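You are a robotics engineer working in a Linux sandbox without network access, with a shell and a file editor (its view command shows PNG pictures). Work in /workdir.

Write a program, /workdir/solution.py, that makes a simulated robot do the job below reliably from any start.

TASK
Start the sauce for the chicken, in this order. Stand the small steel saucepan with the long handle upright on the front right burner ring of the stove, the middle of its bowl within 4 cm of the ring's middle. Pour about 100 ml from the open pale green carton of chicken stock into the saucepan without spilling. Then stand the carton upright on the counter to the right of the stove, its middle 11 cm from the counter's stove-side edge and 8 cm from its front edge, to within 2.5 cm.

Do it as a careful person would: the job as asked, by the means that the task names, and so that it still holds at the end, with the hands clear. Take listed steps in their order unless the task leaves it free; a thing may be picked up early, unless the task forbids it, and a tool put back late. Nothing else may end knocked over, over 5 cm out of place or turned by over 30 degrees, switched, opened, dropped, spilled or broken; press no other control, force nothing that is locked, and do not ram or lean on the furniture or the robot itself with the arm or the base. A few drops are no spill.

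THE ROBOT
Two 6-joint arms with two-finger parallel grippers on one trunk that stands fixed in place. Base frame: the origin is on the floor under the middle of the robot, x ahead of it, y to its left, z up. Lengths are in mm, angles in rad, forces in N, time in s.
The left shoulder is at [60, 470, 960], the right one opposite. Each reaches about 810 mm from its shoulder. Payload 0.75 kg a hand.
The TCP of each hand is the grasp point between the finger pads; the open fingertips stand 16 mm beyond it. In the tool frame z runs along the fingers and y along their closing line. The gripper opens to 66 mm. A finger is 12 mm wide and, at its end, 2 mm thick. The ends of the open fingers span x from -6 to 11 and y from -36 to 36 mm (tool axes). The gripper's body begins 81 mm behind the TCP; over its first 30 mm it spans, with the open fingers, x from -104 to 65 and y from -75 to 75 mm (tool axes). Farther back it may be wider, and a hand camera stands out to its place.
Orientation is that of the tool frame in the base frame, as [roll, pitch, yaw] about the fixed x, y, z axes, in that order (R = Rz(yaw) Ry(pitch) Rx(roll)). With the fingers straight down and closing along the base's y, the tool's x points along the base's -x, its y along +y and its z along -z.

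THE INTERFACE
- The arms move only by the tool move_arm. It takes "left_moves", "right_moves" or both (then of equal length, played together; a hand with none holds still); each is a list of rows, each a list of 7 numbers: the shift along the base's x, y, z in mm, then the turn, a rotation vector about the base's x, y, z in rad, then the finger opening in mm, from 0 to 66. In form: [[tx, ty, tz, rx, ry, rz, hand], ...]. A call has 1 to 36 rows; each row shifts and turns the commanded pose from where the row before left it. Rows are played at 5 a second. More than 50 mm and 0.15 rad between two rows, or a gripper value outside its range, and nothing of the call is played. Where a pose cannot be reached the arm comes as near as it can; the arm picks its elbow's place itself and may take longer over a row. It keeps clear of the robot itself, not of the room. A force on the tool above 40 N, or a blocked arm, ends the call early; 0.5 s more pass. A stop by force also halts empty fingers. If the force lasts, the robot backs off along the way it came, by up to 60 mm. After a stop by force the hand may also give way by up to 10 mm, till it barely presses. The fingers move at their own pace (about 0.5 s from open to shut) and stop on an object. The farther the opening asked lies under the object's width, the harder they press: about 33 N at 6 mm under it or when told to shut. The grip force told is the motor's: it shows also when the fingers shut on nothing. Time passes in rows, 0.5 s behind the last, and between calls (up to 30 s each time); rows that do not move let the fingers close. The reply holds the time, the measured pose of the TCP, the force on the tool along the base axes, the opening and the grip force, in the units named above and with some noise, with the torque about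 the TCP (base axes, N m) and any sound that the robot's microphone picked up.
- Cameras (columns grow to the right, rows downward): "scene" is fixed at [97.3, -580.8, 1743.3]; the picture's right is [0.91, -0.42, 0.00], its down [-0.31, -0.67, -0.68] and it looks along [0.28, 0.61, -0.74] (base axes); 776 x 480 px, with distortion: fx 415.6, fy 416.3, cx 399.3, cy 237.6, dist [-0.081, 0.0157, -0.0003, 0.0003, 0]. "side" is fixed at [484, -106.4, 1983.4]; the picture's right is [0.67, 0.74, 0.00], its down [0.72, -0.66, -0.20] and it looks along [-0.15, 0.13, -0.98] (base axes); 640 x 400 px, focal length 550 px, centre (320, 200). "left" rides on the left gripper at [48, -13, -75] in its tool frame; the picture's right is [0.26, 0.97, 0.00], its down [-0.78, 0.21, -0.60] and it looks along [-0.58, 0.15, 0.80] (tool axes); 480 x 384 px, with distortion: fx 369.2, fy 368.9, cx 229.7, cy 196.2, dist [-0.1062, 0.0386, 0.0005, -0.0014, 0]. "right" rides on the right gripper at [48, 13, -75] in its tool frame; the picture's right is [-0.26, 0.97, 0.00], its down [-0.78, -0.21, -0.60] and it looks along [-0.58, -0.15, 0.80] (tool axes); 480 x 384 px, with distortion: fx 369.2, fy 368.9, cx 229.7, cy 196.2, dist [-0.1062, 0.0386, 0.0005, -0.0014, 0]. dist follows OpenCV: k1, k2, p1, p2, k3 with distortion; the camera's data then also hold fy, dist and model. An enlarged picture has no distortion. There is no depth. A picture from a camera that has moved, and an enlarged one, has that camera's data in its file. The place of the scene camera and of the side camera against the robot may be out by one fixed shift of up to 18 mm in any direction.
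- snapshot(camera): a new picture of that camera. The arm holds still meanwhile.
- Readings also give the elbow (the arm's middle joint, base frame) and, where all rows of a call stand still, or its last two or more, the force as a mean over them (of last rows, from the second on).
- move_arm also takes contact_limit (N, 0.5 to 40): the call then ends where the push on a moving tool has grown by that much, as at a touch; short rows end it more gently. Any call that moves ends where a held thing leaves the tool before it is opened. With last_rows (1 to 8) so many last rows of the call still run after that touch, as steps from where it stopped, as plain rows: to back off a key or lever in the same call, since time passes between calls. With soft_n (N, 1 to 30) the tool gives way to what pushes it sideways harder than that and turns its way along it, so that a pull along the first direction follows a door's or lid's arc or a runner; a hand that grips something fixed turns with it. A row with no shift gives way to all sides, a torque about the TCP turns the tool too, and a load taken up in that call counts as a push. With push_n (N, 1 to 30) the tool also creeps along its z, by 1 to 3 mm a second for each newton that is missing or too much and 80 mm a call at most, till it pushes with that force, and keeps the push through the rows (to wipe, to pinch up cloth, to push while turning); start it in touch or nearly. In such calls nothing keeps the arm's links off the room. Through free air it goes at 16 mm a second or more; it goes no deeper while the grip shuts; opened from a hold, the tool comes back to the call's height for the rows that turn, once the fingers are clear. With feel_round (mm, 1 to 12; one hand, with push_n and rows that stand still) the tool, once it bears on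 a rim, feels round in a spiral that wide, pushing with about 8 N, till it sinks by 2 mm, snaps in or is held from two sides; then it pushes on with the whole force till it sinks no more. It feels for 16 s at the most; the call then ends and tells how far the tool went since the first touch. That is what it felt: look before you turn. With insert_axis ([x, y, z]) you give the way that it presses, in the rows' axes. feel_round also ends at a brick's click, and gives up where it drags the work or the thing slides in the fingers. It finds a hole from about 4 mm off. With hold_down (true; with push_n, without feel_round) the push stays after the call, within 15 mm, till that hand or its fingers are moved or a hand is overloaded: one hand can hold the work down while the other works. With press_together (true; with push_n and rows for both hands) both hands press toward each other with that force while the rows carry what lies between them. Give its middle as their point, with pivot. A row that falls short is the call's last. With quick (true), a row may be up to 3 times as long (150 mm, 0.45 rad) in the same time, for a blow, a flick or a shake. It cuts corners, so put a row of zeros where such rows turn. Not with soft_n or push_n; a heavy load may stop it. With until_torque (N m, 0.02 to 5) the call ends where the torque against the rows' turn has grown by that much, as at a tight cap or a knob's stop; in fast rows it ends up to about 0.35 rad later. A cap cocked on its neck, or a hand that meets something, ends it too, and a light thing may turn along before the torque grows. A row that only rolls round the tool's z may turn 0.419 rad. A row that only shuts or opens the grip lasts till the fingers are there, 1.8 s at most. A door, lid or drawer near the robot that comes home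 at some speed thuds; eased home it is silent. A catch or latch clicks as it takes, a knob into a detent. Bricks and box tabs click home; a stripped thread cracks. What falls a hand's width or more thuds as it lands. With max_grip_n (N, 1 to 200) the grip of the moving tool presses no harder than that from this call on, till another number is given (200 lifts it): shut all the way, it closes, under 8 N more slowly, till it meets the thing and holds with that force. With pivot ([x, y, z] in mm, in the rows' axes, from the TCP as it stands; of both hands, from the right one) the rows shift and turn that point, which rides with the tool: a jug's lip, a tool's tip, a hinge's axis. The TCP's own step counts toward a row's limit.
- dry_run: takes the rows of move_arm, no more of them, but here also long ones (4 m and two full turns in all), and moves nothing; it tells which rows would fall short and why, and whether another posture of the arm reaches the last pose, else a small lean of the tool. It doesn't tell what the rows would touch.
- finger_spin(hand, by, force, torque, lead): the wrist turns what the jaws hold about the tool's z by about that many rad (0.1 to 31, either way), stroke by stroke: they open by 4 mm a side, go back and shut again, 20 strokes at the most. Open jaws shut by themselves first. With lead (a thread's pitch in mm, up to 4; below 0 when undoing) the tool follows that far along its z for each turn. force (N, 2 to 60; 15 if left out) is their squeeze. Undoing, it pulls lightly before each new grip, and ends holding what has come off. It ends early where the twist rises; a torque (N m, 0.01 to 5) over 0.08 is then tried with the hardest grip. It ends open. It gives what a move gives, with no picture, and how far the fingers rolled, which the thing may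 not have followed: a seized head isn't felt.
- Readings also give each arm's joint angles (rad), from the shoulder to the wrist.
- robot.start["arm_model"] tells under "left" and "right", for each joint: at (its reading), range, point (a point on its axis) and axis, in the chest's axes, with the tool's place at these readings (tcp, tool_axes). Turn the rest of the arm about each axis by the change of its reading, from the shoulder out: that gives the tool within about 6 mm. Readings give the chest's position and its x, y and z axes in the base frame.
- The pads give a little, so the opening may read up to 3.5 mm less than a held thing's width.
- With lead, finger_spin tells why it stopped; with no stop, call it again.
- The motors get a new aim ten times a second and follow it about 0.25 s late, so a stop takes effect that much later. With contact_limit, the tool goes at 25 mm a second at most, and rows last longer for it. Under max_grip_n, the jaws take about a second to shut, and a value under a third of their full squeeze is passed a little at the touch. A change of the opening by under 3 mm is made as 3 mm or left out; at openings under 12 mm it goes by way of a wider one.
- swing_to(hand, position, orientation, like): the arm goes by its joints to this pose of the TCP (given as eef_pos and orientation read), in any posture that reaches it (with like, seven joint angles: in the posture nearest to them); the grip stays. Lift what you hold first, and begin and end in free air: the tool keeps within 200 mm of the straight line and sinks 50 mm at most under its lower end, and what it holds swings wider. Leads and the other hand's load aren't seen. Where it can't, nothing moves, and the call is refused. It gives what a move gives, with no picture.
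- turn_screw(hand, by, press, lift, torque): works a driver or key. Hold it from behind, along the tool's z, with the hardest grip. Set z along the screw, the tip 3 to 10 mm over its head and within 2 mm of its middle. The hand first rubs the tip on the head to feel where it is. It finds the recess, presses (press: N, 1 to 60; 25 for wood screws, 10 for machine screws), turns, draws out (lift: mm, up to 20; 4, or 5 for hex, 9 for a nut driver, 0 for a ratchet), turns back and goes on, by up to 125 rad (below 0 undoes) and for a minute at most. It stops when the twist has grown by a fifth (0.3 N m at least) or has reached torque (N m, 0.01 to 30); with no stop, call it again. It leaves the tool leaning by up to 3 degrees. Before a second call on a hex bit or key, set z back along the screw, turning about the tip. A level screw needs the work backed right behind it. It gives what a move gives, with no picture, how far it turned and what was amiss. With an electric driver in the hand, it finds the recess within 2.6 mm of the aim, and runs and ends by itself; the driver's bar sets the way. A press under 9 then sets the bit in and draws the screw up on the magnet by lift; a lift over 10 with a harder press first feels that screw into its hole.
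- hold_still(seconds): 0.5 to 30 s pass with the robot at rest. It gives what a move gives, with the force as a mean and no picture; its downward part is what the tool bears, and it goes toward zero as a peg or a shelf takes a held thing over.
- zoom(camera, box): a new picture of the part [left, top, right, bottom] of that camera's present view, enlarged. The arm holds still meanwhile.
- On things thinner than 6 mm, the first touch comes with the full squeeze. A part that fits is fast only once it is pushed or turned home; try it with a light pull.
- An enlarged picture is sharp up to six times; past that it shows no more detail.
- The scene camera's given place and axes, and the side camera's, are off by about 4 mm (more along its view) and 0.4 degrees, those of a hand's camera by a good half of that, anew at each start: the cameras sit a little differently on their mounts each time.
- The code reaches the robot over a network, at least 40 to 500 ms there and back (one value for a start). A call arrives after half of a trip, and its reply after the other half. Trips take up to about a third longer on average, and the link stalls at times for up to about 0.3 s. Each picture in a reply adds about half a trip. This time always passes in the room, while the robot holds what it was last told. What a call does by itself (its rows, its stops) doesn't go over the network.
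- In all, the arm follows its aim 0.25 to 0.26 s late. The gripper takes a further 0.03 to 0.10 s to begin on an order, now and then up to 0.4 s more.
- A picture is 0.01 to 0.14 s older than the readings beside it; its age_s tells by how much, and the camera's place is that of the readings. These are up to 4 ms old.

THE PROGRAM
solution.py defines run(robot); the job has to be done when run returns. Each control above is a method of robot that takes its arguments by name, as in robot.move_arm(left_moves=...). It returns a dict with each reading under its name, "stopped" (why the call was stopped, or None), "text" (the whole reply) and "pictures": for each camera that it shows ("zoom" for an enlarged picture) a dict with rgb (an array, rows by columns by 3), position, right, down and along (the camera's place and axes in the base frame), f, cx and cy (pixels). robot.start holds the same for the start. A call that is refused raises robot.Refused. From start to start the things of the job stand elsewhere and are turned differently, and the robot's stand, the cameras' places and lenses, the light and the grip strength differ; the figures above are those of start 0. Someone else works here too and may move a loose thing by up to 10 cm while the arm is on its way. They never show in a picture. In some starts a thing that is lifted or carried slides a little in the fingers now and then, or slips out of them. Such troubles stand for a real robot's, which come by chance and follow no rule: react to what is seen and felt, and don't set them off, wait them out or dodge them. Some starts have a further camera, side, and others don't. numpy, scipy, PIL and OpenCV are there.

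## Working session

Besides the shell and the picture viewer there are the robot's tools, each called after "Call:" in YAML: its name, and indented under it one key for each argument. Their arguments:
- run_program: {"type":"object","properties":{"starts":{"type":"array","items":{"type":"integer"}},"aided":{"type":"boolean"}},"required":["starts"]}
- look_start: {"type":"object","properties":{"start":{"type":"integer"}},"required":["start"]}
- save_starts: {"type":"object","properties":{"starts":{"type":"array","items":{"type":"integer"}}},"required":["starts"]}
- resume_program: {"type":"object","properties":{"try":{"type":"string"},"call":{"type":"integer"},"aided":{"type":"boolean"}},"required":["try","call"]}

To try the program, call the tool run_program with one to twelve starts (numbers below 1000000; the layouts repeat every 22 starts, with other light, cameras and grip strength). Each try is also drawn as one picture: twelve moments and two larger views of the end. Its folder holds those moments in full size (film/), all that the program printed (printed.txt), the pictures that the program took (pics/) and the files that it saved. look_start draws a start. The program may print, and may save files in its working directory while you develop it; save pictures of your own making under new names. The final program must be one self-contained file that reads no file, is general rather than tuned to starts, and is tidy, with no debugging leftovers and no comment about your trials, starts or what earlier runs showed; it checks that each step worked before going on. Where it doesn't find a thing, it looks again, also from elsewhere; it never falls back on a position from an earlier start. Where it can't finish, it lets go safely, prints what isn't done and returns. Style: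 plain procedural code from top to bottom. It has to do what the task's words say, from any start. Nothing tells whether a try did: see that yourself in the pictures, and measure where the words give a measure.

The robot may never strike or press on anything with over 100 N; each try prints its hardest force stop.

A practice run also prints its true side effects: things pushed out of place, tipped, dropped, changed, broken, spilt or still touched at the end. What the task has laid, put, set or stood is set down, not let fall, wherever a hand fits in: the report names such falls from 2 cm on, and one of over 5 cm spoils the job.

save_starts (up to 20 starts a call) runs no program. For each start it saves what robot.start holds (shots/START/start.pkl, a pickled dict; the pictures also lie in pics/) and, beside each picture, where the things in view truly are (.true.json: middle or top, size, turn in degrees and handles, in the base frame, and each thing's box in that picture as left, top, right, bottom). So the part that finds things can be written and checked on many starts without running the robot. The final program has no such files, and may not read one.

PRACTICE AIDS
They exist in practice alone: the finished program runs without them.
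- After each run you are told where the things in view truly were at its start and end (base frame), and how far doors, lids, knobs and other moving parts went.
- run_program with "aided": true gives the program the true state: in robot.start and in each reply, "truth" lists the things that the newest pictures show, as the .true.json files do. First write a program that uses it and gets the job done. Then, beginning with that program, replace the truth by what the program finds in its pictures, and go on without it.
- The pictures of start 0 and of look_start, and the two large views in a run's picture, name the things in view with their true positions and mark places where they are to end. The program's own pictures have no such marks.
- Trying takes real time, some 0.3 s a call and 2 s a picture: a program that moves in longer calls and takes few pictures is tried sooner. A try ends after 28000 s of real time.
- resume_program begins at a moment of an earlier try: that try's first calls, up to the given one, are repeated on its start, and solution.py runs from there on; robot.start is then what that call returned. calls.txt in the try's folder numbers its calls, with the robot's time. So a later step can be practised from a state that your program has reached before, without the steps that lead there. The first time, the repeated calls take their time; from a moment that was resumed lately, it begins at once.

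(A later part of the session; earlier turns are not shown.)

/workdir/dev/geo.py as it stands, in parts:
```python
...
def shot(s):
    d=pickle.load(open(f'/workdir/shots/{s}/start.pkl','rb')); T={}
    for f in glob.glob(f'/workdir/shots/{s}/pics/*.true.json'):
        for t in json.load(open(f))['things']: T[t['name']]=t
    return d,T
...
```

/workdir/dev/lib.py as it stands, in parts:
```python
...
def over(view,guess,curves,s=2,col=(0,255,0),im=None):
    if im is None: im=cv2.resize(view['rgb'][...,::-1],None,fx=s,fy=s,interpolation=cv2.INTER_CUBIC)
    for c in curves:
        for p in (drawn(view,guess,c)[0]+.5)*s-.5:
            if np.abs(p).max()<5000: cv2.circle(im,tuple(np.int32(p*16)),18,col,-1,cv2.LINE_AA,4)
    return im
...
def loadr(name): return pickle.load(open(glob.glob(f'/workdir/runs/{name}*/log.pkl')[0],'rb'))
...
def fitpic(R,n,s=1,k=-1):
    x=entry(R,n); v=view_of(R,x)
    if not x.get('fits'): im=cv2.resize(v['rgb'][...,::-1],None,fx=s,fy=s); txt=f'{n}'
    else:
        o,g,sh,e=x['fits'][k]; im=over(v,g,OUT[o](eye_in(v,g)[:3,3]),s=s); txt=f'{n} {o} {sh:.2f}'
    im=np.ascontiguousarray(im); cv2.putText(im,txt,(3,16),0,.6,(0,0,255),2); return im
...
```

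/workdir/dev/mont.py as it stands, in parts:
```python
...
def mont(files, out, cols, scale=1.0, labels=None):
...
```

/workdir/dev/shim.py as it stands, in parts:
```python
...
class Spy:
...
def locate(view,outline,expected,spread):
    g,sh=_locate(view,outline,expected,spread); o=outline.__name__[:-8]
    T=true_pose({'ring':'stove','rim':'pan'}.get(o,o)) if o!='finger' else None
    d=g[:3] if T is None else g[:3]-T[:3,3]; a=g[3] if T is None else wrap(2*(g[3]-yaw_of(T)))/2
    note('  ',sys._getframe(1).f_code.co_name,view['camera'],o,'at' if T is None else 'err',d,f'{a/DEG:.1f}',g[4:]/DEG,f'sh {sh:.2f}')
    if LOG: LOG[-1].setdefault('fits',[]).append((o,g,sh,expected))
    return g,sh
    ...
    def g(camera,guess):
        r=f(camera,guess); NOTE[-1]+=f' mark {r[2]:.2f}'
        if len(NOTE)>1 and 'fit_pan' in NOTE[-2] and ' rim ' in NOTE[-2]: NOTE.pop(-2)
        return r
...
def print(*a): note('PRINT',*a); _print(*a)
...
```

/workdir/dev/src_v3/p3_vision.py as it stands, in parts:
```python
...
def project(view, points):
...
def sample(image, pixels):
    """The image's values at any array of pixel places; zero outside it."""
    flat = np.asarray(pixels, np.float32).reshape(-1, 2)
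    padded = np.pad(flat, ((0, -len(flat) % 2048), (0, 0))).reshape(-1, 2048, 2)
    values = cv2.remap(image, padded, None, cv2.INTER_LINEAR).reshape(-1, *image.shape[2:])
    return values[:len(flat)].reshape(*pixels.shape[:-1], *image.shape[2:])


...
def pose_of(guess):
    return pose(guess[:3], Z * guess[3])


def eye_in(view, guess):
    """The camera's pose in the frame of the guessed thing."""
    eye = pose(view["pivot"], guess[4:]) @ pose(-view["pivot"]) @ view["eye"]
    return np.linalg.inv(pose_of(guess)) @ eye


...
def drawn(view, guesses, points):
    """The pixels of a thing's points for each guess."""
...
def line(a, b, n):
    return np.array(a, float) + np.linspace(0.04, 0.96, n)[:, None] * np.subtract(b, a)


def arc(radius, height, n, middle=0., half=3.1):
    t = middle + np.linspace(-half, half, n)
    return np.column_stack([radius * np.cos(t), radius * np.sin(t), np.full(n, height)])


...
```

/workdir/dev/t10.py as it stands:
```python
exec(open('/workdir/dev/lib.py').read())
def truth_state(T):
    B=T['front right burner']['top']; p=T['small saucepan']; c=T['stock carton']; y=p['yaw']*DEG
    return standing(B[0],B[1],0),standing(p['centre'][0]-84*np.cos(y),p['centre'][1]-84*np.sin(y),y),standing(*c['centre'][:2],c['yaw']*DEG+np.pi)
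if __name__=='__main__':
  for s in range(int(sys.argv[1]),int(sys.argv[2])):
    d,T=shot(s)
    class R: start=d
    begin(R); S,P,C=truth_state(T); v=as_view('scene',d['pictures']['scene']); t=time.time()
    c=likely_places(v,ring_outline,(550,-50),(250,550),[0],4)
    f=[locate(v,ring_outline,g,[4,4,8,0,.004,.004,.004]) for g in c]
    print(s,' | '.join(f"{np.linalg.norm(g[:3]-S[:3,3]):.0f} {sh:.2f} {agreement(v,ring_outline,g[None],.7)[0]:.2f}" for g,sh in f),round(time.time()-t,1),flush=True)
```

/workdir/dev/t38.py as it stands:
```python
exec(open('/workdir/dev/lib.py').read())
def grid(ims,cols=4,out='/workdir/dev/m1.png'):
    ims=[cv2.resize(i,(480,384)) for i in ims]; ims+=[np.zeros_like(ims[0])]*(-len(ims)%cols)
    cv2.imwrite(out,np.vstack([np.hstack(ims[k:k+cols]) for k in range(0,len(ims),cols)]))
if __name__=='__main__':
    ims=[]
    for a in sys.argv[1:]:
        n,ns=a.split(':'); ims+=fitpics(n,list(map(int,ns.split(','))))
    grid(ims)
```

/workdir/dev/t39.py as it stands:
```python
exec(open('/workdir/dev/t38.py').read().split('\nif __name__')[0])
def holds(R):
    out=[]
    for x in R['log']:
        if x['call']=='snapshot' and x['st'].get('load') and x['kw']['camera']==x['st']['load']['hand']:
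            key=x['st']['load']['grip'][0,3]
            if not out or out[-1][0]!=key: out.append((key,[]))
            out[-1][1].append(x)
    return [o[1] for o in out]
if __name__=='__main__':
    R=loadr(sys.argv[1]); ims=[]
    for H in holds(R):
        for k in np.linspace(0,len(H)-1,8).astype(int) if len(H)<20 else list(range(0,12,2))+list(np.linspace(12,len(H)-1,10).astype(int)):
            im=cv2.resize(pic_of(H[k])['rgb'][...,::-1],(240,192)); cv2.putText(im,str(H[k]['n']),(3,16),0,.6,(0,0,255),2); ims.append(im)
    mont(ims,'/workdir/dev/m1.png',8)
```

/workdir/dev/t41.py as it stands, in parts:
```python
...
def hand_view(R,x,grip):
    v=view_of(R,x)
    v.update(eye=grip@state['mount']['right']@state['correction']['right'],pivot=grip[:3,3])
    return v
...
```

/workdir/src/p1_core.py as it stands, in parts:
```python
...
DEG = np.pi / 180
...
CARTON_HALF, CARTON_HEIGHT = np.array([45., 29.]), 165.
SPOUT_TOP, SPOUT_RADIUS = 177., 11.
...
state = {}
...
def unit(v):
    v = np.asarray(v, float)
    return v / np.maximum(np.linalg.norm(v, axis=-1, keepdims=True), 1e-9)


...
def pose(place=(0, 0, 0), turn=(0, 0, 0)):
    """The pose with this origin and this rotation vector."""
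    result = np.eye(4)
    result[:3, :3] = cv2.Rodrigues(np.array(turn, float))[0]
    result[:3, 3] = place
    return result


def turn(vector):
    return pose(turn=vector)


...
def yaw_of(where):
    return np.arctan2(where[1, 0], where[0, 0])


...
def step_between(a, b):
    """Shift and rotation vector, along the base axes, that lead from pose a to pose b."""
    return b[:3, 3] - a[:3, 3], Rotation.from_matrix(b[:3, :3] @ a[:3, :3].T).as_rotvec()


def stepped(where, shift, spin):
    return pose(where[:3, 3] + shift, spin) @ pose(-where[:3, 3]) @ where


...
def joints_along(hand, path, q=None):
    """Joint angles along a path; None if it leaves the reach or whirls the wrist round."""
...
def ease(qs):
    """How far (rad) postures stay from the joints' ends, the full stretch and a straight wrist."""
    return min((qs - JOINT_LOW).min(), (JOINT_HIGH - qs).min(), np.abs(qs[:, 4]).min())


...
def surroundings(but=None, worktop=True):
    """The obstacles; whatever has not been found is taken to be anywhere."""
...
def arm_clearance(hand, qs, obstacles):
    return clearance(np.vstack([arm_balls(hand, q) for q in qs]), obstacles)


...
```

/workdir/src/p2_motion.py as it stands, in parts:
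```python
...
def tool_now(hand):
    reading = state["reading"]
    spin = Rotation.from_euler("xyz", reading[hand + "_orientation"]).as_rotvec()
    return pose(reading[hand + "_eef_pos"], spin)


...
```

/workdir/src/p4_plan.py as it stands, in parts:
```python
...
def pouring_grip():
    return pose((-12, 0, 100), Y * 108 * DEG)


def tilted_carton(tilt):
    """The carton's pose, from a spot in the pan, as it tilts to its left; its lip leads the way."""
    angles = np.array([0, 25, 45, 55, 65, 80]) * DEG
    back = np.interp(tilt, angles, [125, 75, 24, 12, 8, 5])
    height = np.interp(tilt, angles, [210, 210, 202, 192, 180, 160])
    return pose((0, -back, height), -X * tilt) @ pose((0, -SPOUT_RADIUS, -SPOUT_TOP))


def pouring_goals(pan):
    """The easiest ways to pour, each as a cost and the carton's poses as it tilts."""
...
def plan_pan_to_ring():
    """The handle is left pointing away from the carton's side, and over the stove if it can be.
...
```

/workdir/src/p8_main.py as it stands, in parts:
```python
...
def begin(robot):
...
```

View /workdir/dev/m1.png

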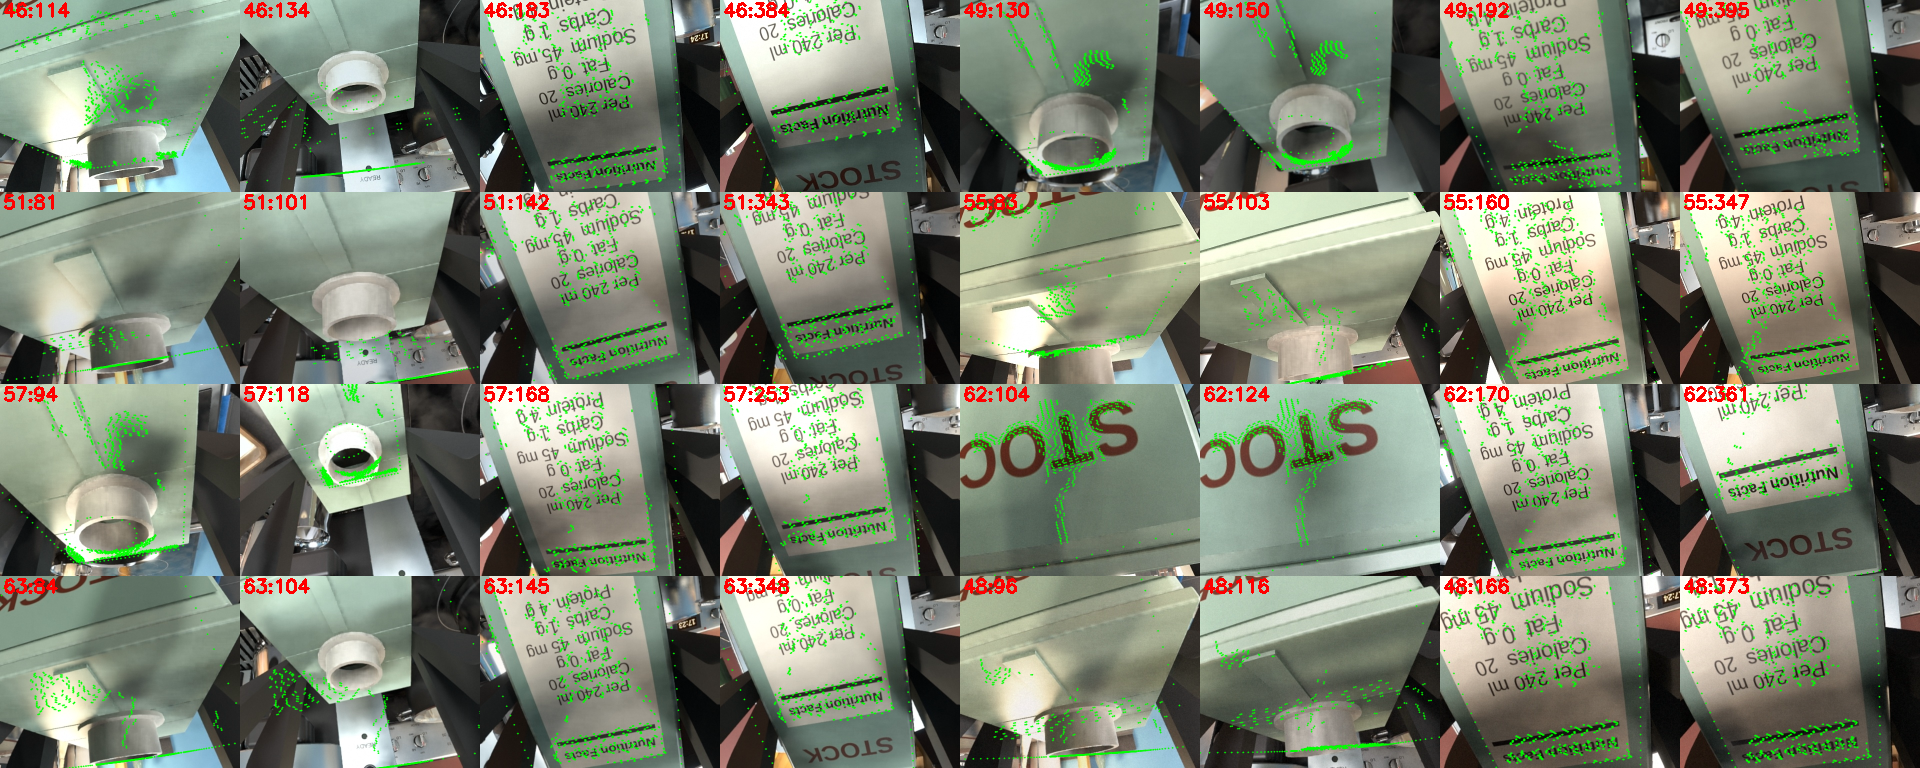

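```bash
cd /workdir; export OMP_NUM_THREADS=1; cat > dev/t42.py <<'E'
exec(open('/workdir/dev/t41.py').read().rsplit("if __name__",1)[0])
def print_marks(view):
    """Distinct spots of the print on the carton's near face: their places on it, and their looks."""
    def on_face(columns, rows):
        return np.stack(np.broadcast_arrays(-CARTON_HALF[0], columns / 4 - 28, rows / 4), -1)
    pixels = project(view, on_face(*np.meshgrid(np.arange(224), np.arange(660))))
    face = np.log(sample(view["image"], pixels).mean(-1) + 15)
    face = np.clip(128 + 300 * (face - cv2.GaussianBlur(face, (0, 0), 8)), 0, 255).astype(np.uint8)
    seen = cv2.erode(sample(view["free"], pixels), np.ones((15, 15))) > 0.99
    spots, looks = cv2.SIFT_create().detectAndCompute(face, seen.astype(np.uint8))
    view['face']=face*seen
    return on_face(*np.reshape([s.pt for s in spots], (-1, 2)).T), looks
def slide(view, marks):
    places, looks = print_marks(view)
    if min(len(places),len(marks[0]))<10: return np.zeros(7),0,0
    pairs = np.array([(a.queryIdx, a.trainIdx) for a, b in cv2.BFMatcher().knnMatch(marks[1], looks, 2) if a.distance < 0.8 * b.distance]).reshape(-1,2)
    if len(pairs)<5: return np.zeros(7),0,len(pairs)
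    was, now = marks[0][pairs[:, 0]], places[pairs[:, 1]]
    pixels=project(view,now)
    guess=np.r_[0,0,np.median((now-was)[:,2]),0,0,0,0]; spread=np.array([6,1,30,1e-4,.01,.08,.01])
    gaps=lambda g:(drawn(view,g,was)[0]-pixels)
    for scale in (20,8,3):
        trust=1/(1+(np.linalg.norm(gaps(guess),axis=1,keepdims=True)/scale)**2)
        guess=least_squares(lambda g:np.r_[(0.5*trust*gaps(g)).ravel(),g/spread],guess,x_scale=spread,max_nfev=6).x
    return guess,(np.linalg.norm(gaps(guess),axis=1)<3).sum(),len(pairs)
if __name__=='__main__':
  ims=[]
  for s in (46,48,49,51,55,56,57,60,61,62,63,65):
    R=loadr(f'018_start{s}')
    for H in [H for H in holds(R) if H[0]['st']['load']['name']=='carton']:
        grip=H[0]['st']['load']['grip']
        if grip[2,3]>120: continue
        v0=hand_view(R,H[0],grip); marks=print_marks(v0); last=None; least=999; t=time.process_time(); out=[]
        for x in H[1:]:
            v=hand_view(R,x,grip); g,n,m=slide(v,marks)
            if n>=10:
                grip=np.linalg.inv(pose_of(g))@stepped(grip,np.zeros(3),g[4:])
            least=min(least,n); d=np.r_[grip[:3,3]-H[0]['st']['load']['grip'][:3,3],step_between(H[0]['st']['load']['grip'],grip)[1]/DEG]
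            if last is None or np.abs(d-last).max()>1.2: 
                T=np.arccos((tool_now('right')@np.linalg.inv(grip))[2,2])/DEG
                out.append(f"{x['n']}({T:.0f}°):{d[0]:.0f},{d[1]:.0f},{d[2]:.0f},p{d[4]:.0f} n{n}/{m}"); last=d
        print(s,len(marks[0]),'least',least,'%.2fs'%((time.process_time()-t)/len(H)),' | '.join(out))
        ims+=[cv2.cvtColor(u['face'][::-1,::-1][:420].copy(),cv2.COLOR_GRAY2BGR) for u in (v0,v)]
  mont(ims[:16],'/workdir/dev/m1.png',8)
E
python3 dev/t42.py
```

```text
46 393 least 88 0.07s 185(2°):0,0,0,p1 n231/278 | 209(23°):-0,0,4,p0 n203/241 | 250(76°):-0,0,9,p1 n174/230 | 278(84°):-1,1,14,p1 n140/201 | 340(82°):-2,1,21,p1 n100/161
48 382 least 229 0.07s 168(1°):-0,0,0,p0 n253/297
49 402 least 134 0.07s 194(2°):-0,0,0,p0 n268/290 | 202(1°):-0,-0,4,p0 n219/259 | 299(86°):-1,-0,9,p1 n182/239 | 355(67°):-2,-0,14,p1 n144/196
51 424 least 176 0.07s 144(2°):0,0,0,p1 n236/276 | 148(4°):-1,1,1,p-0 n243/271 | 193(61°):-1,1,7,p-2 n195/247 | 333(4°):-2,1,10,p-3 n176/221
55 377 least 212 0.07s 162(1°):0,-0,-0,p1 n238/269 | 337(0°):0,0,0,p0 n283/301 | 339(2°):-1,1,2,p-2 n212/239
56 462 least 277 0.07s 156(2°):0,0,0,p1 n277/321
57 436 least 170 0.07s 170(2°):0,0,0,p1 n259/299 | 180(2°):-1,-0,7,p-1 n210/260 | 184(2°):-1,-0,9,p-1 n186/242 | 228(27°):-2,0,12,p-2 n170/245
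57 441 least 234 0.07s 307(3°):0,0,0,p1 n275/322 | 338(1°):-0,-0,3,p-0 n234/291
57 442 least 10 0.06s 393(3°):0,0,0,p1 n264/312 | 395(2°):1,0,28,p-0 n84/139 | 399(2°):1,1,27,p1 n92/161 | 403(3°):5,3,32,p0 n10/107 | 405(3°):5,4,31,p2 n55/91 | 413(6°):6,3,31,p4 n44/80 | 423(46°):6,1,32,p3 n47/100 | 494(86°):6,1,32,p3 n46/87 | 510(91°):6,1,32,p2 n45/89 | 529(48°):6,0,32,p3 n45/77 | 537(15°):6,0,33,p1 n41/90 | 541(2°):6,0,34,p-0 n46/89 | 550(3°):6,0,32,p2 n44/88
57 445 least 214 0.07s 607(2°):0,0,0,p1 n258/308 | 619(1°):-1,-0,7,p0 n214/263
57 449 least 217 0.08s 730(2°):0,0,0,p0 n292/323 | 744(1°):-1,-0,6,p-1 n220/280
57 421 least 187 0.08s 823(3°):0,0,0,p1 n256/296 | 825(1°):-1,0,6,p0 n203/259 | 835(1°):-1,0,9,p-0 n197/251
60 432 least 260 0.08s 181(2°):0,0,0,p2 n288/321
61 450 least 231 0.08s 171(2°):0,0,-0,p0 n256/302 | 318(80°):-0,0,0,p-1 n292/338
62 437 least 56 0.07s 172(2°):0,0,0,p0 n260/294 | 186(3°):1,-1,31,p-3 n75/132 | 192(3°):1,-2,31,p-3 n83/143 | 311(93°):1,-2,31,p-2 n72/126
63 445 least 146 0.08s 147(2°):0,0,0,p1 n273/311 | 153(2°):-1,1,5,p-2 n224/276 | 272(89°):-2,1,10,p-3 n198/252 | 308(80°):-3,1,15,p-4 n182/246 | 325(22°):-4,1,20,p-5 n146/217
65 387 least 224 0.07s 167(2°):0,-0,0,p1 n241/284 | 350(2°):0,0,0,p2 n237/290
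```

View /workdir/dev/m1.png

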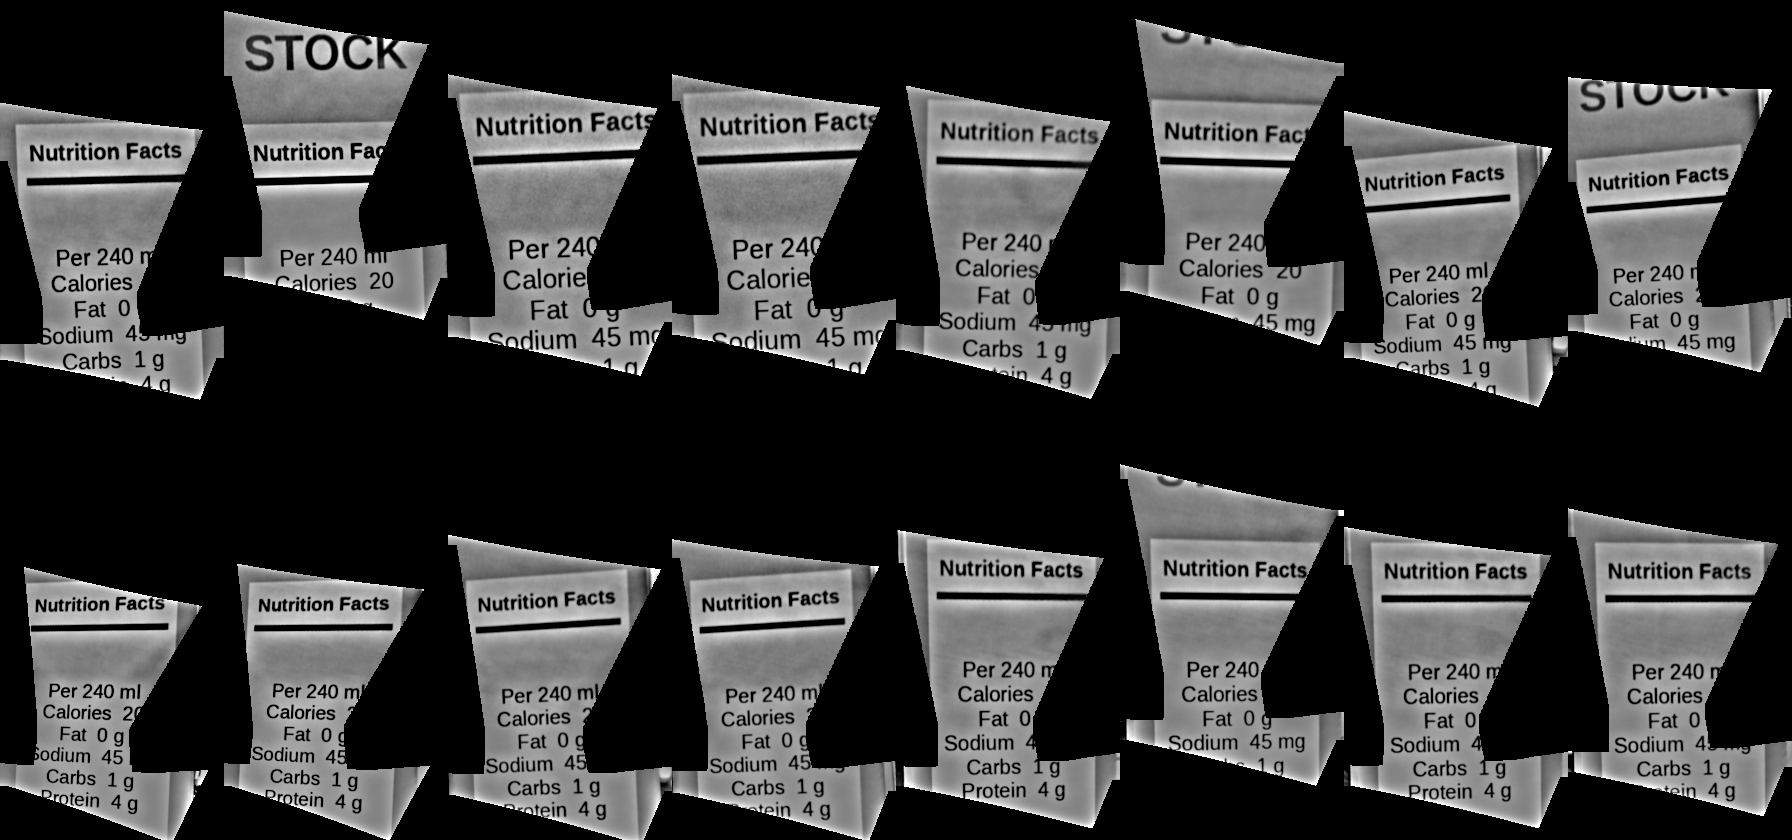

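```bash
cd /workdir; export OMP_NUM_THREADS=1; cat > dev/t43.py <<'E'
exec(open('/workdir/dev/t41.py').read().rsplit("if __name__",1)[0])
def top_outline(eye):
    corners = CARTON_HALF * [(1, 1), (-1, 1), (-1, -1), (1, -1)]
    curves=[line((*corners[k],165),(*corners[(k+1)%4],165),30) for k in (0,2,3)]
    side=unit(np.cross(eye,Z))*SPOUT_RADIUS
    curves+=[line(s*side+Z*168,s*side+Z*177,10) for s in(-1,1)]
    return curves+[arc(SPOUT_RADIUS,SPOUT_TOP,40)]
if __name__=='__main__':
  ims=[]
  for s in (46,48,49,51,55,56,57,60,61,62,63,65):
    R=loadr(f'018_start{s}')
    for H in [H for H in holds(R) if H[0]['st']['load']['name']=='carton']:
        grip=H[0]['st']['load']['grip'].copy()
        if grip[2,3]<120: continue
        p=min((40,45,50,65,80),key=lambda p:np.linalg.norm(step_between(grip,turn(Y*(90+p)*DEG))[1])); grip[:3,:3]=turn(Y*(90+p)*DEG)[:3,:3]; grip[1,3]=0
        out=[]
        for x in H[:1]+H[1::3]+H[-1:]:
            v=hand_view(R,x,grip); g,sh=locate(v,top_outline,np.array([0,0,-8.,0,0,0,0]),[3,1,12,0,.01,.04,.01])
            out.append(f"{g[0]:.0f},{g[2]:.0f},p{g[5]/DEG:.0f} {sh:.2f}")
            if x is H[0] or x is H[-1]:
                im=cv2.resize(over(v,g,top_outline(eye_in(v,g)[:3,3]),s=1),(300,240),interpolation=cv2.INTER_AREA); cv2.putText(im,f"{s}:{x['n']}",(3,16),0,.6,(0,0,255),2); ims.append(im)
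        print(s,p,' | '.join(out))
  mont(ims[:24],'/workdir/dev/m1.png',6)
E
python3 dev/t43.py; grep -h "down from" runs/018_start{46,48,49,51,55,56,57,60,61,62,63,65}/notes.txt | grep -e "\[ *-\(9[0-9]\|10[0-9]\)\.[0-9] -2[56]"
```

```text
46 65 -3,-1,p-0 0.55 | 4,-31,p0 0.91 | 4,-31,p1 0.87 | 3,-31,p2 0.83 | 3,-31,p2 0.85 | 3,-31,p2 0.85
48 65 -4,0,p-1 0.57 | -4,0,p-1 0.57 | -4,0,p-0 0.50 | 2,-0,p-0 0.41 | -4,0,p-0 0.53 | -4,0,p-0 0.53
49 80 1,1,p0 0.87 | 1,1,p0 0.86 | 1,-2,p1 0.83 | 1,-2,p1 0.72 | 1,-2,p1 0.76 | 1,-2,p1 0.76
51 65 -2,2,p-0 0.56 | -2,2,p-0 0.54 | -3,0,p2 0.64 | -0,-5,p2 0.52 | -1,-9,p3 0.59 | -1,-9,p3 0.59
51 50 3,-12,p3 0.70 | 2,-12,p2 0.71 | 3,-12,p2 0.72 | 2,-12,p2 0.71 | 2,-12,p2 0.71
55 65 3,-8,p5 0.37 | 3,-7,p5 0.38 | 3,-7,p5 0.36 | 1,4,p1 0.57 | 1,4,p0 0.49 | 1,4,p0 0.49
56 65 -3,2,p0 0.56 | 1,2,p3 0.57 | -5,2,p1 0.62 | 0,21,p-2 0.57 | -2,2,p0 0.42 | -2,2,p0 0.42
57 80 2,-1,p-0 0.86 | 5,-40,p-0 0.89 | 5,-40,p-1 0.93 | 5,-39,p-0 0.93 | 5,-38,p1 0.90 | 5,-38,p1 0.90
60 65 -1,4,p-0 0.56 | -1,4,p-0 0.59 | -2,4,p-0 0.51 | 0,5,p-2 0.51 | 1,4,p-0 0.47 | 1,4,p-0 0.47
61 65 -0,5,p0 0.60 | -0,5,p0 0.61 | -0,6,p0 0.58 | -0,17,p-3 0.65 | -0,6,p0 0.58 | -0,6,p0 0.58
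62 45 -2,21,p4 0.52 | 5,-40,p1 0.30 | -2,16,p8 0.63 | -3,15,p8 0.67 | -3,17,p8 0.67 | -3,17,p8 0.67
63 65 -1,5,p0 0.60 | 5,-30,p0 0.85 | 5,-30,p0 0.91 | 5,-30,p-0 0.83 | 5,-29,p4 0.89 | 5,-29,p4 0.89
65 65 -1,6,p0 0.57 | -1,7,p0 0.59 | -1,7,p0 0.49 | 1,6,p0 0.54 | -2,7,p1 0.60 | -2,7,p1 0.60
146   down from [ -99.2 -263.2   31.8] to [ -98.3 -260.6   30.6] tilt 2.0
130   down from [-101.9 -262.6   27. ] to [-101.2 -262.5   13.1] tilt 2.2
161   down from [ -99.9 -262.6   27.8] to [-101.5 -261.6    5. ] tilt 2.0
113   down from [-101.1 -261.9   27.6] to [-102.  -263.8    9.8] tilt 1.8
115   down from [-102.8 -263.    26.4] to [ -98.8 -260.6   -0.8] tilt 1.6
117   down from [-100.6 -262.8   27.5] to [-100.1 -265.2   -2.6] tilt 0.8
129   down from [ -95.2 -262.3   36.4] to [ -90.7 -260.1   35.2] tilt 3.7
265   down from [ -96.3 -258.1   27.3] to [ -88.9 -253.5   15.1] tilt 2.3
355   down from [ -93.5 -262.7   27.1] to [ -85.9 -257.7    3.7] tilt 1.8
687   down from [ -93.7 -268.9   27.2] to [ -86.3 -265.6    6.5] tilt 2.3
143   down from [-102.4 -263.2   26.2] to [ -99.4 -263.3   -3.2] tilt 1.3
136   down from [-101.4 -263.5   28.6] to [ -97.1 -262.3   -5. ] tilt 1.8
139   down from [-100.4 -261.3   30.1] to [ -96.9 -262.7   -3.9] tilt 1.9
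116   down from [ -98.3 -262.2   32.6] to [ -95.5 -263.1   29.3] tilt 1.9
134   down from [ -99.3 -260.5   29.8] to [ -92.1 -258.8   -2.5] tilt 2.3
```

View /workdir/dev/m1.png

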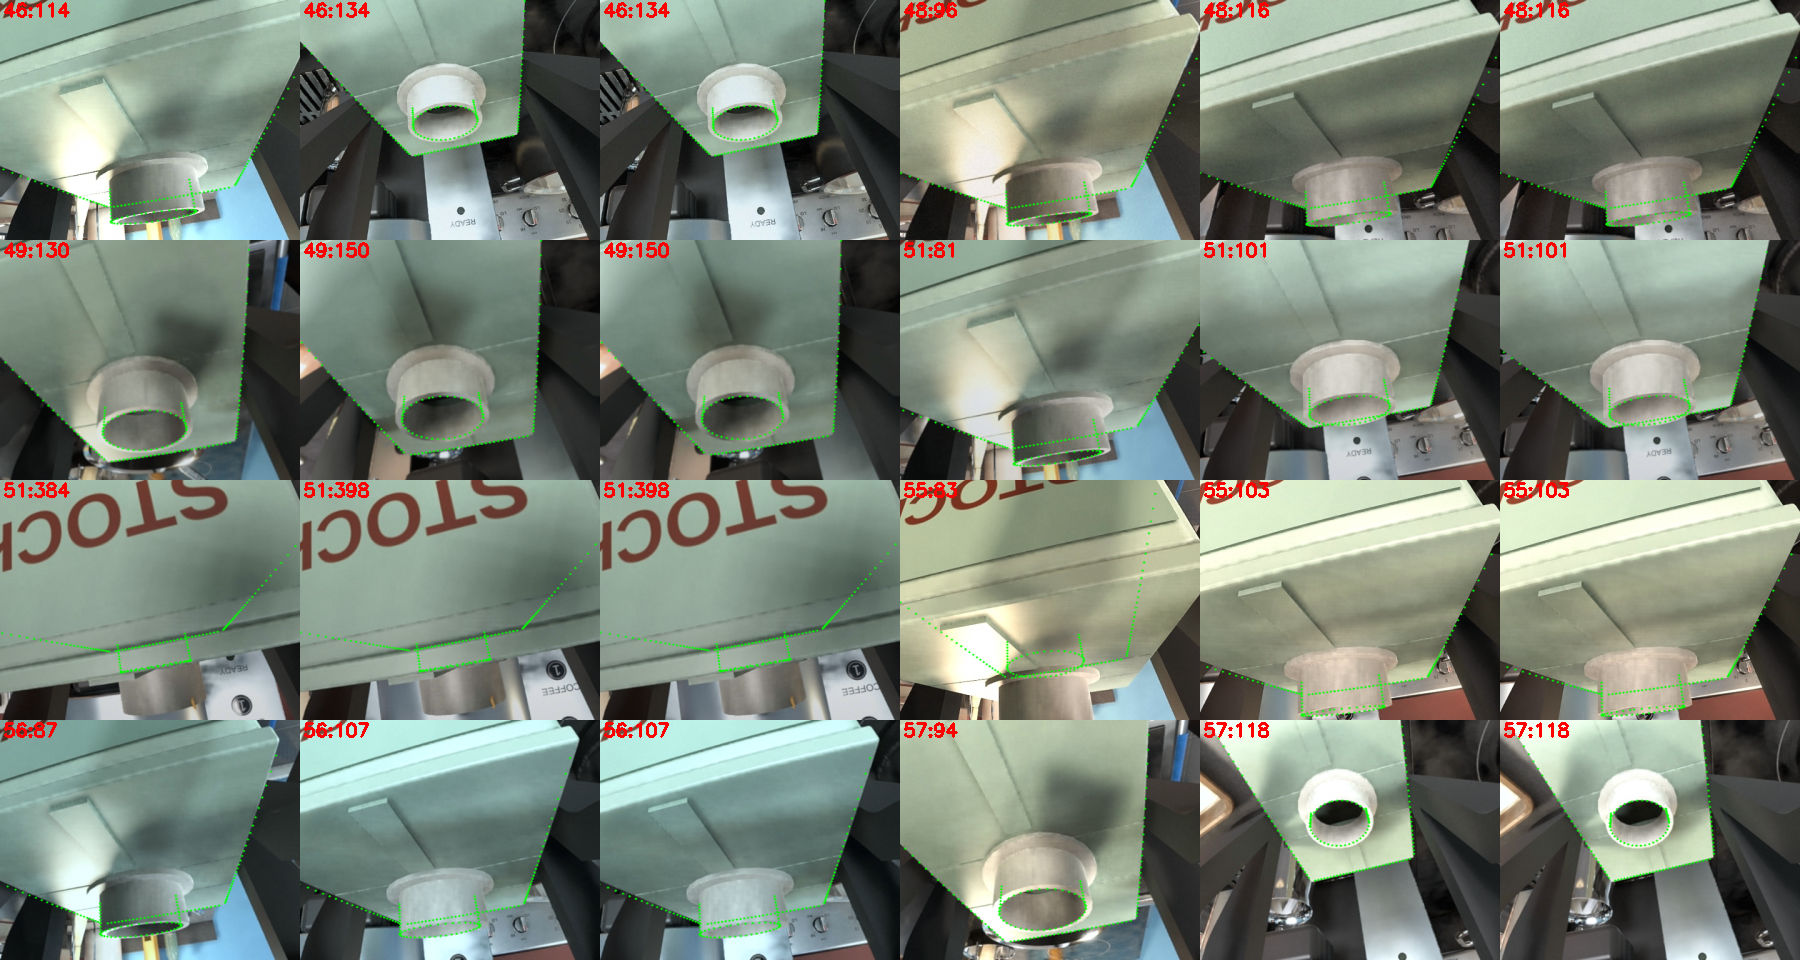

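```bash
cd /workdir; export OMP_NUM_THREADS=1; cat dev/t19.py; cat > dev/t44.py <<'E'
exec(open('/workdir/dev/t41.py').read().rsplit("if __name__",1)[0])
for s in (46,48,49,51,55,56,57,60,61,62,63,65):
    R=loadr(f'018_start{s}')
    for H in [H for H in holds(R) if H[0]['st']['load']['name']=='carton']:
        grip=H[0]['st']['load']['grip'].copy()
        if grip[2,3]<120: continue
        p=min((40,45,50,65,80),key=lambda p:np.linalg.norm(step_between(grip,turn(Y*(90+p)*DEG))[1])); grip[:3,:3]=turn(Y*(90+p)*DEG)[:3,:3]; grip[1,3]=0
        out=[]
        for x in H:
            v=hand_view(R,x,grip); g,sh=locate(v,carton_outline,np.array([0,0,-30.,0,0,0,0]),[3,1,8,0,.01,.04,.01])
            out.append(f"{g[2]:.0f} {sh:.2f}")
        print(s,p,' | '.join(out))
E
python3 dev/t44.py
```

```text
exec(open('/workdir/dev/t12.py').read().split('\nif __name__')[0])
def trial(s,rng,k):
    d,T=shot(s)
    class R: start=d
    begin(R); S,P,C=truth_state(T); n=lambda mm,deg=0: pose((*rng.uniform(-mm,mm,2),0))
    jig=lambda W,mm,deg: n(mm)@W@turn(Z*rng.uniform(-deg,deg)*DEG)
    S=n(5)@S; state.update(stove=S,pan=jig(P,5,2),carton=jig(C,6,3)); t=time.time(); C=state['carton']
    p=plan_pan_to_ring(); out=f'{s} PAN {gs(p)}'
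    if p is None: return out
    state['pan']=jig(p['ending'][0],10,6)
    goals=pouring_goals(state['pan']); st=plan_carton_to_stage(goals)
    out+=f' | STAGE {gs(st)}'
    if st:
        state['carton']=jig(st['ending'][0],9,4); plan=plan_pouring(state['carton'],goals); out+=f" | POUR {gs(plan)}"
        if plan:
            out+=' q2 %.2f'%plan['qs'][:,2].min()
            balls = np.vstack([arm_balls("right", q) for q in plan["qs"][::2]])
            swept = np.array([(x, y, 0, 0, r, z - r, z + r) for x, y, z, r in balls])
            busy = [(np.eye(4), swept)] + [carton_blocks(place) for place in plan["ending"]]
            q = plan_view("left", apply(state["pan"], Z * 35), yaw_of(plan['ending'][0]) / DEG - np.array([85, 65, 105, 45]),(54, 48, 60), (300, 360, 430, 500), busy)
            on=plan_carton_to_place([plan['ending'][0]],[(0,plan['approach'][-1:])],100,plan['qs'][-len(plan['ending'])])
            out+=f" | {'NONE view' if q is None else ''} ON {gs(on)}"
    import re
    return re.sub(r'z\[.*?\] ','',out)+f' {time.time()-t:.0f}s'
if __name__=='__main__':
    rng=np.random.default_rng(int(time.time()))
    for s in map(int,sys.argv[1].split(',')): print(trial(s,rng,0),flush=True)
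46 65 -23 0.29 | -31 0.88 | -31 0.88 | -31 0.86 | -31 0.88 | -31 0.82 | -31 0.84 | -31 0.85 | -31 0.85 | -31 0.78 | -31 0.81
48 65 -22 0.35 | -18 0.28 | -16 0.21 | -26 0.39 | -18 0.36 | -18 0.28 | -17 0.32 | -20 0.20 | -20 0.23 | -20 0.25 | -17 0.32
49 80 -19 0.17 | -23 0.15 | -2 0.81 | -2 0.81 | -25 0.28 | -2 0.73 | -1 0.56 | -2 0.72 | -20 0.29 | -2 0.74 | -2 0.68
51 65 -22 0.19 | -17 0.24 | -24 0.21 | -27 0.19 | -27 0.20 | -27 0.19 | -5 0.35 | -5 0.48 | -9 0.55 | -9 0.55 | -9 0.57
51 50 -8 0.61 | -9 0.59 | -8 0.59 | -8 0.59 | -8 0.59 | -9 0.59 | -8 0.59 | -9 0.59
55 65 -59 0.41 | -59 0.39 | -25 0.35 | -43 0.37 | -40 0.35 | -12 0.28 | -12 0.39 | -14 0.17 | -12 0.15 | -41 0.19 | -17 0.16
56 65 -21 0.23 | -18 0.23 | -19 0.19 | -30 0.27 | -17 0.28 | -17 0.29 | -20 0.27 | -25 0.13 | -23 0.17 | -17 0.33 | -21 0.32
57 80 2 0.48 | -40 0.94 | -40 0.98 | -40 0.89 | -39 0.96 | -39 0.92 | -39 0.88 | -39 0.93 | -38 0.90 | -38 0.82 | -37 0.65
60 65 -15 0.28 | -15 0.28 | -13 0.28 | -13 0.21 | -12 0.20 | -12 0.23 | -18 0.19 | -15 0.13 | -15 0.20 | -16 0.11 | -42 0.15
61 65 -17 0.34 | -12 0.24 | -13 0.36 | -10 0.28 | -10 0.25 | -10 0.24 | -16 0.21 | 5 0.30 | -16 0.17 | -15 0.20 | -10 0.27
62 45 -40 0.31 | -40 0.29 | -40 0.28 | -40 0.28 | -40 0.28 | -40 0.27 | -40 0.29 | -40 0.31 | -40 0.29 | -40 0.31 | -40 0.31
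63 65 -13 0.27 | -30 0.93 | -30 0.90 | -30 0.94 | -30 0.92 | -30 0.92 | -30 0.84 | -30 0.82 | -30 0.86 | -29 0.88 | -29 0.89
65 65 -10 0.25 | -15 0.19 | 6 0.21 | -9 0.27 | -10 0.19 | -12 0.16 | 6 0.26 | -10 0.23 | -15 0.17 | -66 0.32 | -65 0.36
```

```bash
cd /workdir; export OMP_NUM_THREADS=1; cat > dev/t45.py <<'E'
exec(open('/workdir/dev/t12.py').read().split('\nif __name__')[0])
for s in (0,1,2,3,8,10,13,18):
    d,T=shot(s)
    class R: start=d
    begin(R); S,P,C=truth_state(T); state.update(stove=S,pan=P,carton=C)
    p=plan_pan_to_ring(); state['pan']=p['ending'][0]
    goals=pouring_goals(state['pan']); cost,places=goals[0]; obstacles=surroundings(but='carton'); out=[]
    spot=places[0]@np.linalg.inv(tilted_carton(0))
    for dz in (0,15,30,45):
        qs=joints_along('right',[pl@pose(Z*dz)@pouring_grip() for pl in places])
        if qs is None: out.append(f'{dz}: none'); continue
        gaps=[arm_clearance('right',[q],obstacles) for q in qs]
        out.append(f'{dz}: gap {min(gaps):.0f}@{8*np.argmin(gaps)} elbow {qs[:,2].min():.2f}@{8*qs[:,2].argmin()} ease {ease(qs):.2f}')
    print(s,'hd %.0f'%(yaw_of(spot)/DEG),spot[:2,3]-state['pan'][:2,3],' | '.join(out))
E
python3 dev/t45.py
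```

```text
0 hd 12 [ -9.66 -12.28] 0: gap 18@80 elbow 0.86@112 ease 0.40 | 15: gap 13@80 elbow 0.76@112 ease 0.34 | 30: gap 11@80 elbow 0.63@112 ease 0.26 | 45: gap 8@80 elbow 0.40@96 ease 0.10
1 hd 12 [ -9.66 -12.28] 0: gap 18@80 elbow 1.10@112 ease 0.42 | 15: gap 13@80 elbow 1.05@112 ease 0.42 | 30: gap 11@80 elbow 0.99@64 ease 0.43 | 45: gap 8@80 elbow 0.90@64 ease 0.40
2 hd 12 [ -9.66 -12.28] 0: gap 18@80 elbow 0.86@112 ease 0.40 | 15: gap 13@80 elbow 0.76@112 ease 0.34 | 30: gap 12@80 elbow 0.63@112 ease 0.26 | 45: gap 13@80 elbow 0.40@96 ease 0.10
3 hd 12 [ -9.66 -12.28] 0: gap 18@80 elbow 1.86@112 ease 0.41 | 15: gap 13@80 elbow 1.83@112 ease 0.39 | 30: gap 12@80 elbow 1.78@56 ease 0.37 | 45: gap 13@80 elbow 1.73@56 ease 0.37
8 hd 30 [ -5.39 -14.66] 0: gap 18@80 elbow 0.62@112 ease 0.27 | 15: gap 13@80 elbow 0.54@112 ease 0.22 | 30: none | 45: none
10 hd -24 [-15.03  -4.25] 0: gap 18@80 elbow 2.31@112 ease 0.50 | 15: gap 13@80 elbow 2.28@112 ease 0.54 | 30: gap 12@80 elbow 2.23@56 ease 0.58 | 45: gap 13@80 elbow 2.17@56 ease 0.58
13 hd 6 [-10.89 -11.2 ] 0: gap 18@80 elbow 1.46@112 ease 0.56 | 15: gap 10@80 elbow 1.41@112 ease 0.56 | 30: gap 6@80 elbow 1.36@112 ease 0.56 | 45: gap 7@88 elbow 1.29@64 ease 0.56
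18 hd 30 [ -5.39 -14.66] 0: gap 18@80 elbow 0.62@112 ease 0.27 | 15: gap 13@80 elbow 0.54@112 ease 0.22 | 30: none | 45: none
```

```bash
cd /workdir; export OMP_NUM_THREADS=1; for s in 46 48 49 51 55 56 57 60 61 62 63 65; do echo "$s $(grep -h -A1 'pour left rim' runs/018_start$s/notes.txt | tail -2 | cut -c1-110 | tr '\n' ' ') min $(grep -h -e 'watch_pan' -e ' rim 0' runs/018_start$s/notes.txt | grep -o -e 'sh 0\.[0-9]*' -e 'rim 0\.[0-9]*' | cut -d' ' -f2 | sort | head -1)"; done; python3 - <<'E'
exec(open('/workdir/dev/t38.py').read().split('\nif __name__')[0])
ims=[]
for s in (46,48,49,51,55,56,57,60,61,62,63,65):
    R=loadr(f'018_start{s}')
    n=[x['n'] for x in R['log'] if x['call']=='snapshot' and x['kw']['camera']=='left' and x.get('fits') and x['fits'][0][0]=='rim'][-1]
    ims.append(fitpic(R,n))
grid(ims)
E
```

```text
46 202    pour left rim err [ 2.2 14.6 11.8] -0.2 [ 2.3  1.7 -0.4] sh 0.78 203    watch_pan left rim err [ 2.5 14.6 12.1] -0.2 [ 2.3  1.6 -0.4] sh 0.86  min 0.86
48 187    pour left rim err [-13.2   3.1   0.9] -0.5 [-1.2 -0.5  0.2] sh 0.82 188    watch_pan left rim err [-13.1   3.    1.3] -0.5 [-1.2 -0.6  0.2] sh 0.91  min 0.90
49 219    pour left rim err [-4.4  9.1  6.8] 0.2 [ 1.2  0.6 -0.2] sh 0.83 220    watch_pan left rim err [-4.3  9.1  7.5] 0.2 [ 1.1  0.5 -0.2] sh 0.85  min 0.85
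51 161    pour left rim err [-2.4  7.2  7.8] 0.0 [ 0.3 -0.3 -0.1] sh 0.73 162    watch_pan left rim err [-2.2  7.1  8.2] 0.0 [ 0.3 -0.3 -0.1] sh 0.80  min 0.80
55 179    pour left rim err [-2.2  6.9 14.5] 0.1 [ 2.9 -0.8  0.2] sh 0.71 180    watch_pan left rim err [-1.9  6.8 14.6] 0.1 [ 2.9 -1.   0.2] sh 0.78  min 0.78
56 173    pour left rim err [ 4.4 12.9 16.3] -0.4 [ 3.2  1.9 -0.2] sh 0.74 174    watch_pan left rim err [ 4.4 13.  16.6] -0.4 [ 3.2  1.9 -0.2] sh 0.79  min 0.79
57 842    pour left rim err [ 5.2 18.6 17.7] -0.5 [ 4.4  1.1 -0.6] sh 0.59 843    watch_pan left rim err [ 5.6 18.8 17.6] -0.5 [ 4.5  0.9 -0.6] sh 0.52  min 0.41
60 198    pour left rim err [ 6.8 11.7  8. ] -0.2 [ 1.9 -2.8 -0.1] sh 0.76 199    watch_pan left rim err [ 7.8 11.8  8.1] -0.2 [ 1.9 -3.2 -0.1] sh 0.86  min 0.86
61 188    pour left rim err [-5.2 -0.2 -0.4] -1.3 [-3.1  3.3  0.3] sh 0.82 189    watch_pan left rim err [-5.4 -0.3 -0.1] -1.3 [-3.2  3.4  0.3] sh 0.85  min 0.85
62 193    pour left rim err [-5.1  8.  11.6] -0.1 [1.5 0.2 0.2] sh 0.81 194    watch_pan left rim err [-5.1  8.  11.9] -0.1 [1.4 0.2 0.2] sh 0.84  min 0.84
63 168    pour left rim err [ 1.   8.9 11.7] 0.2 [ 2.5  0.6 -0.3] sh 0.91 169    watch_pan left rim err [ 1.1  8.9 12. ] 0.2 [ 2.5  0.5 -0.3] sh 0.88  min 0.88
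65 184    pour left rim err [1.8 8.4 7.3] -0.3 [ 0.2 -1.1 -0.2] sh 0.82 185    watch_pan left rim err [1.9 8.3 7.3] -0.3 [ 0.2 -1.1 -0.2] sh 0.87  min 0.87
```

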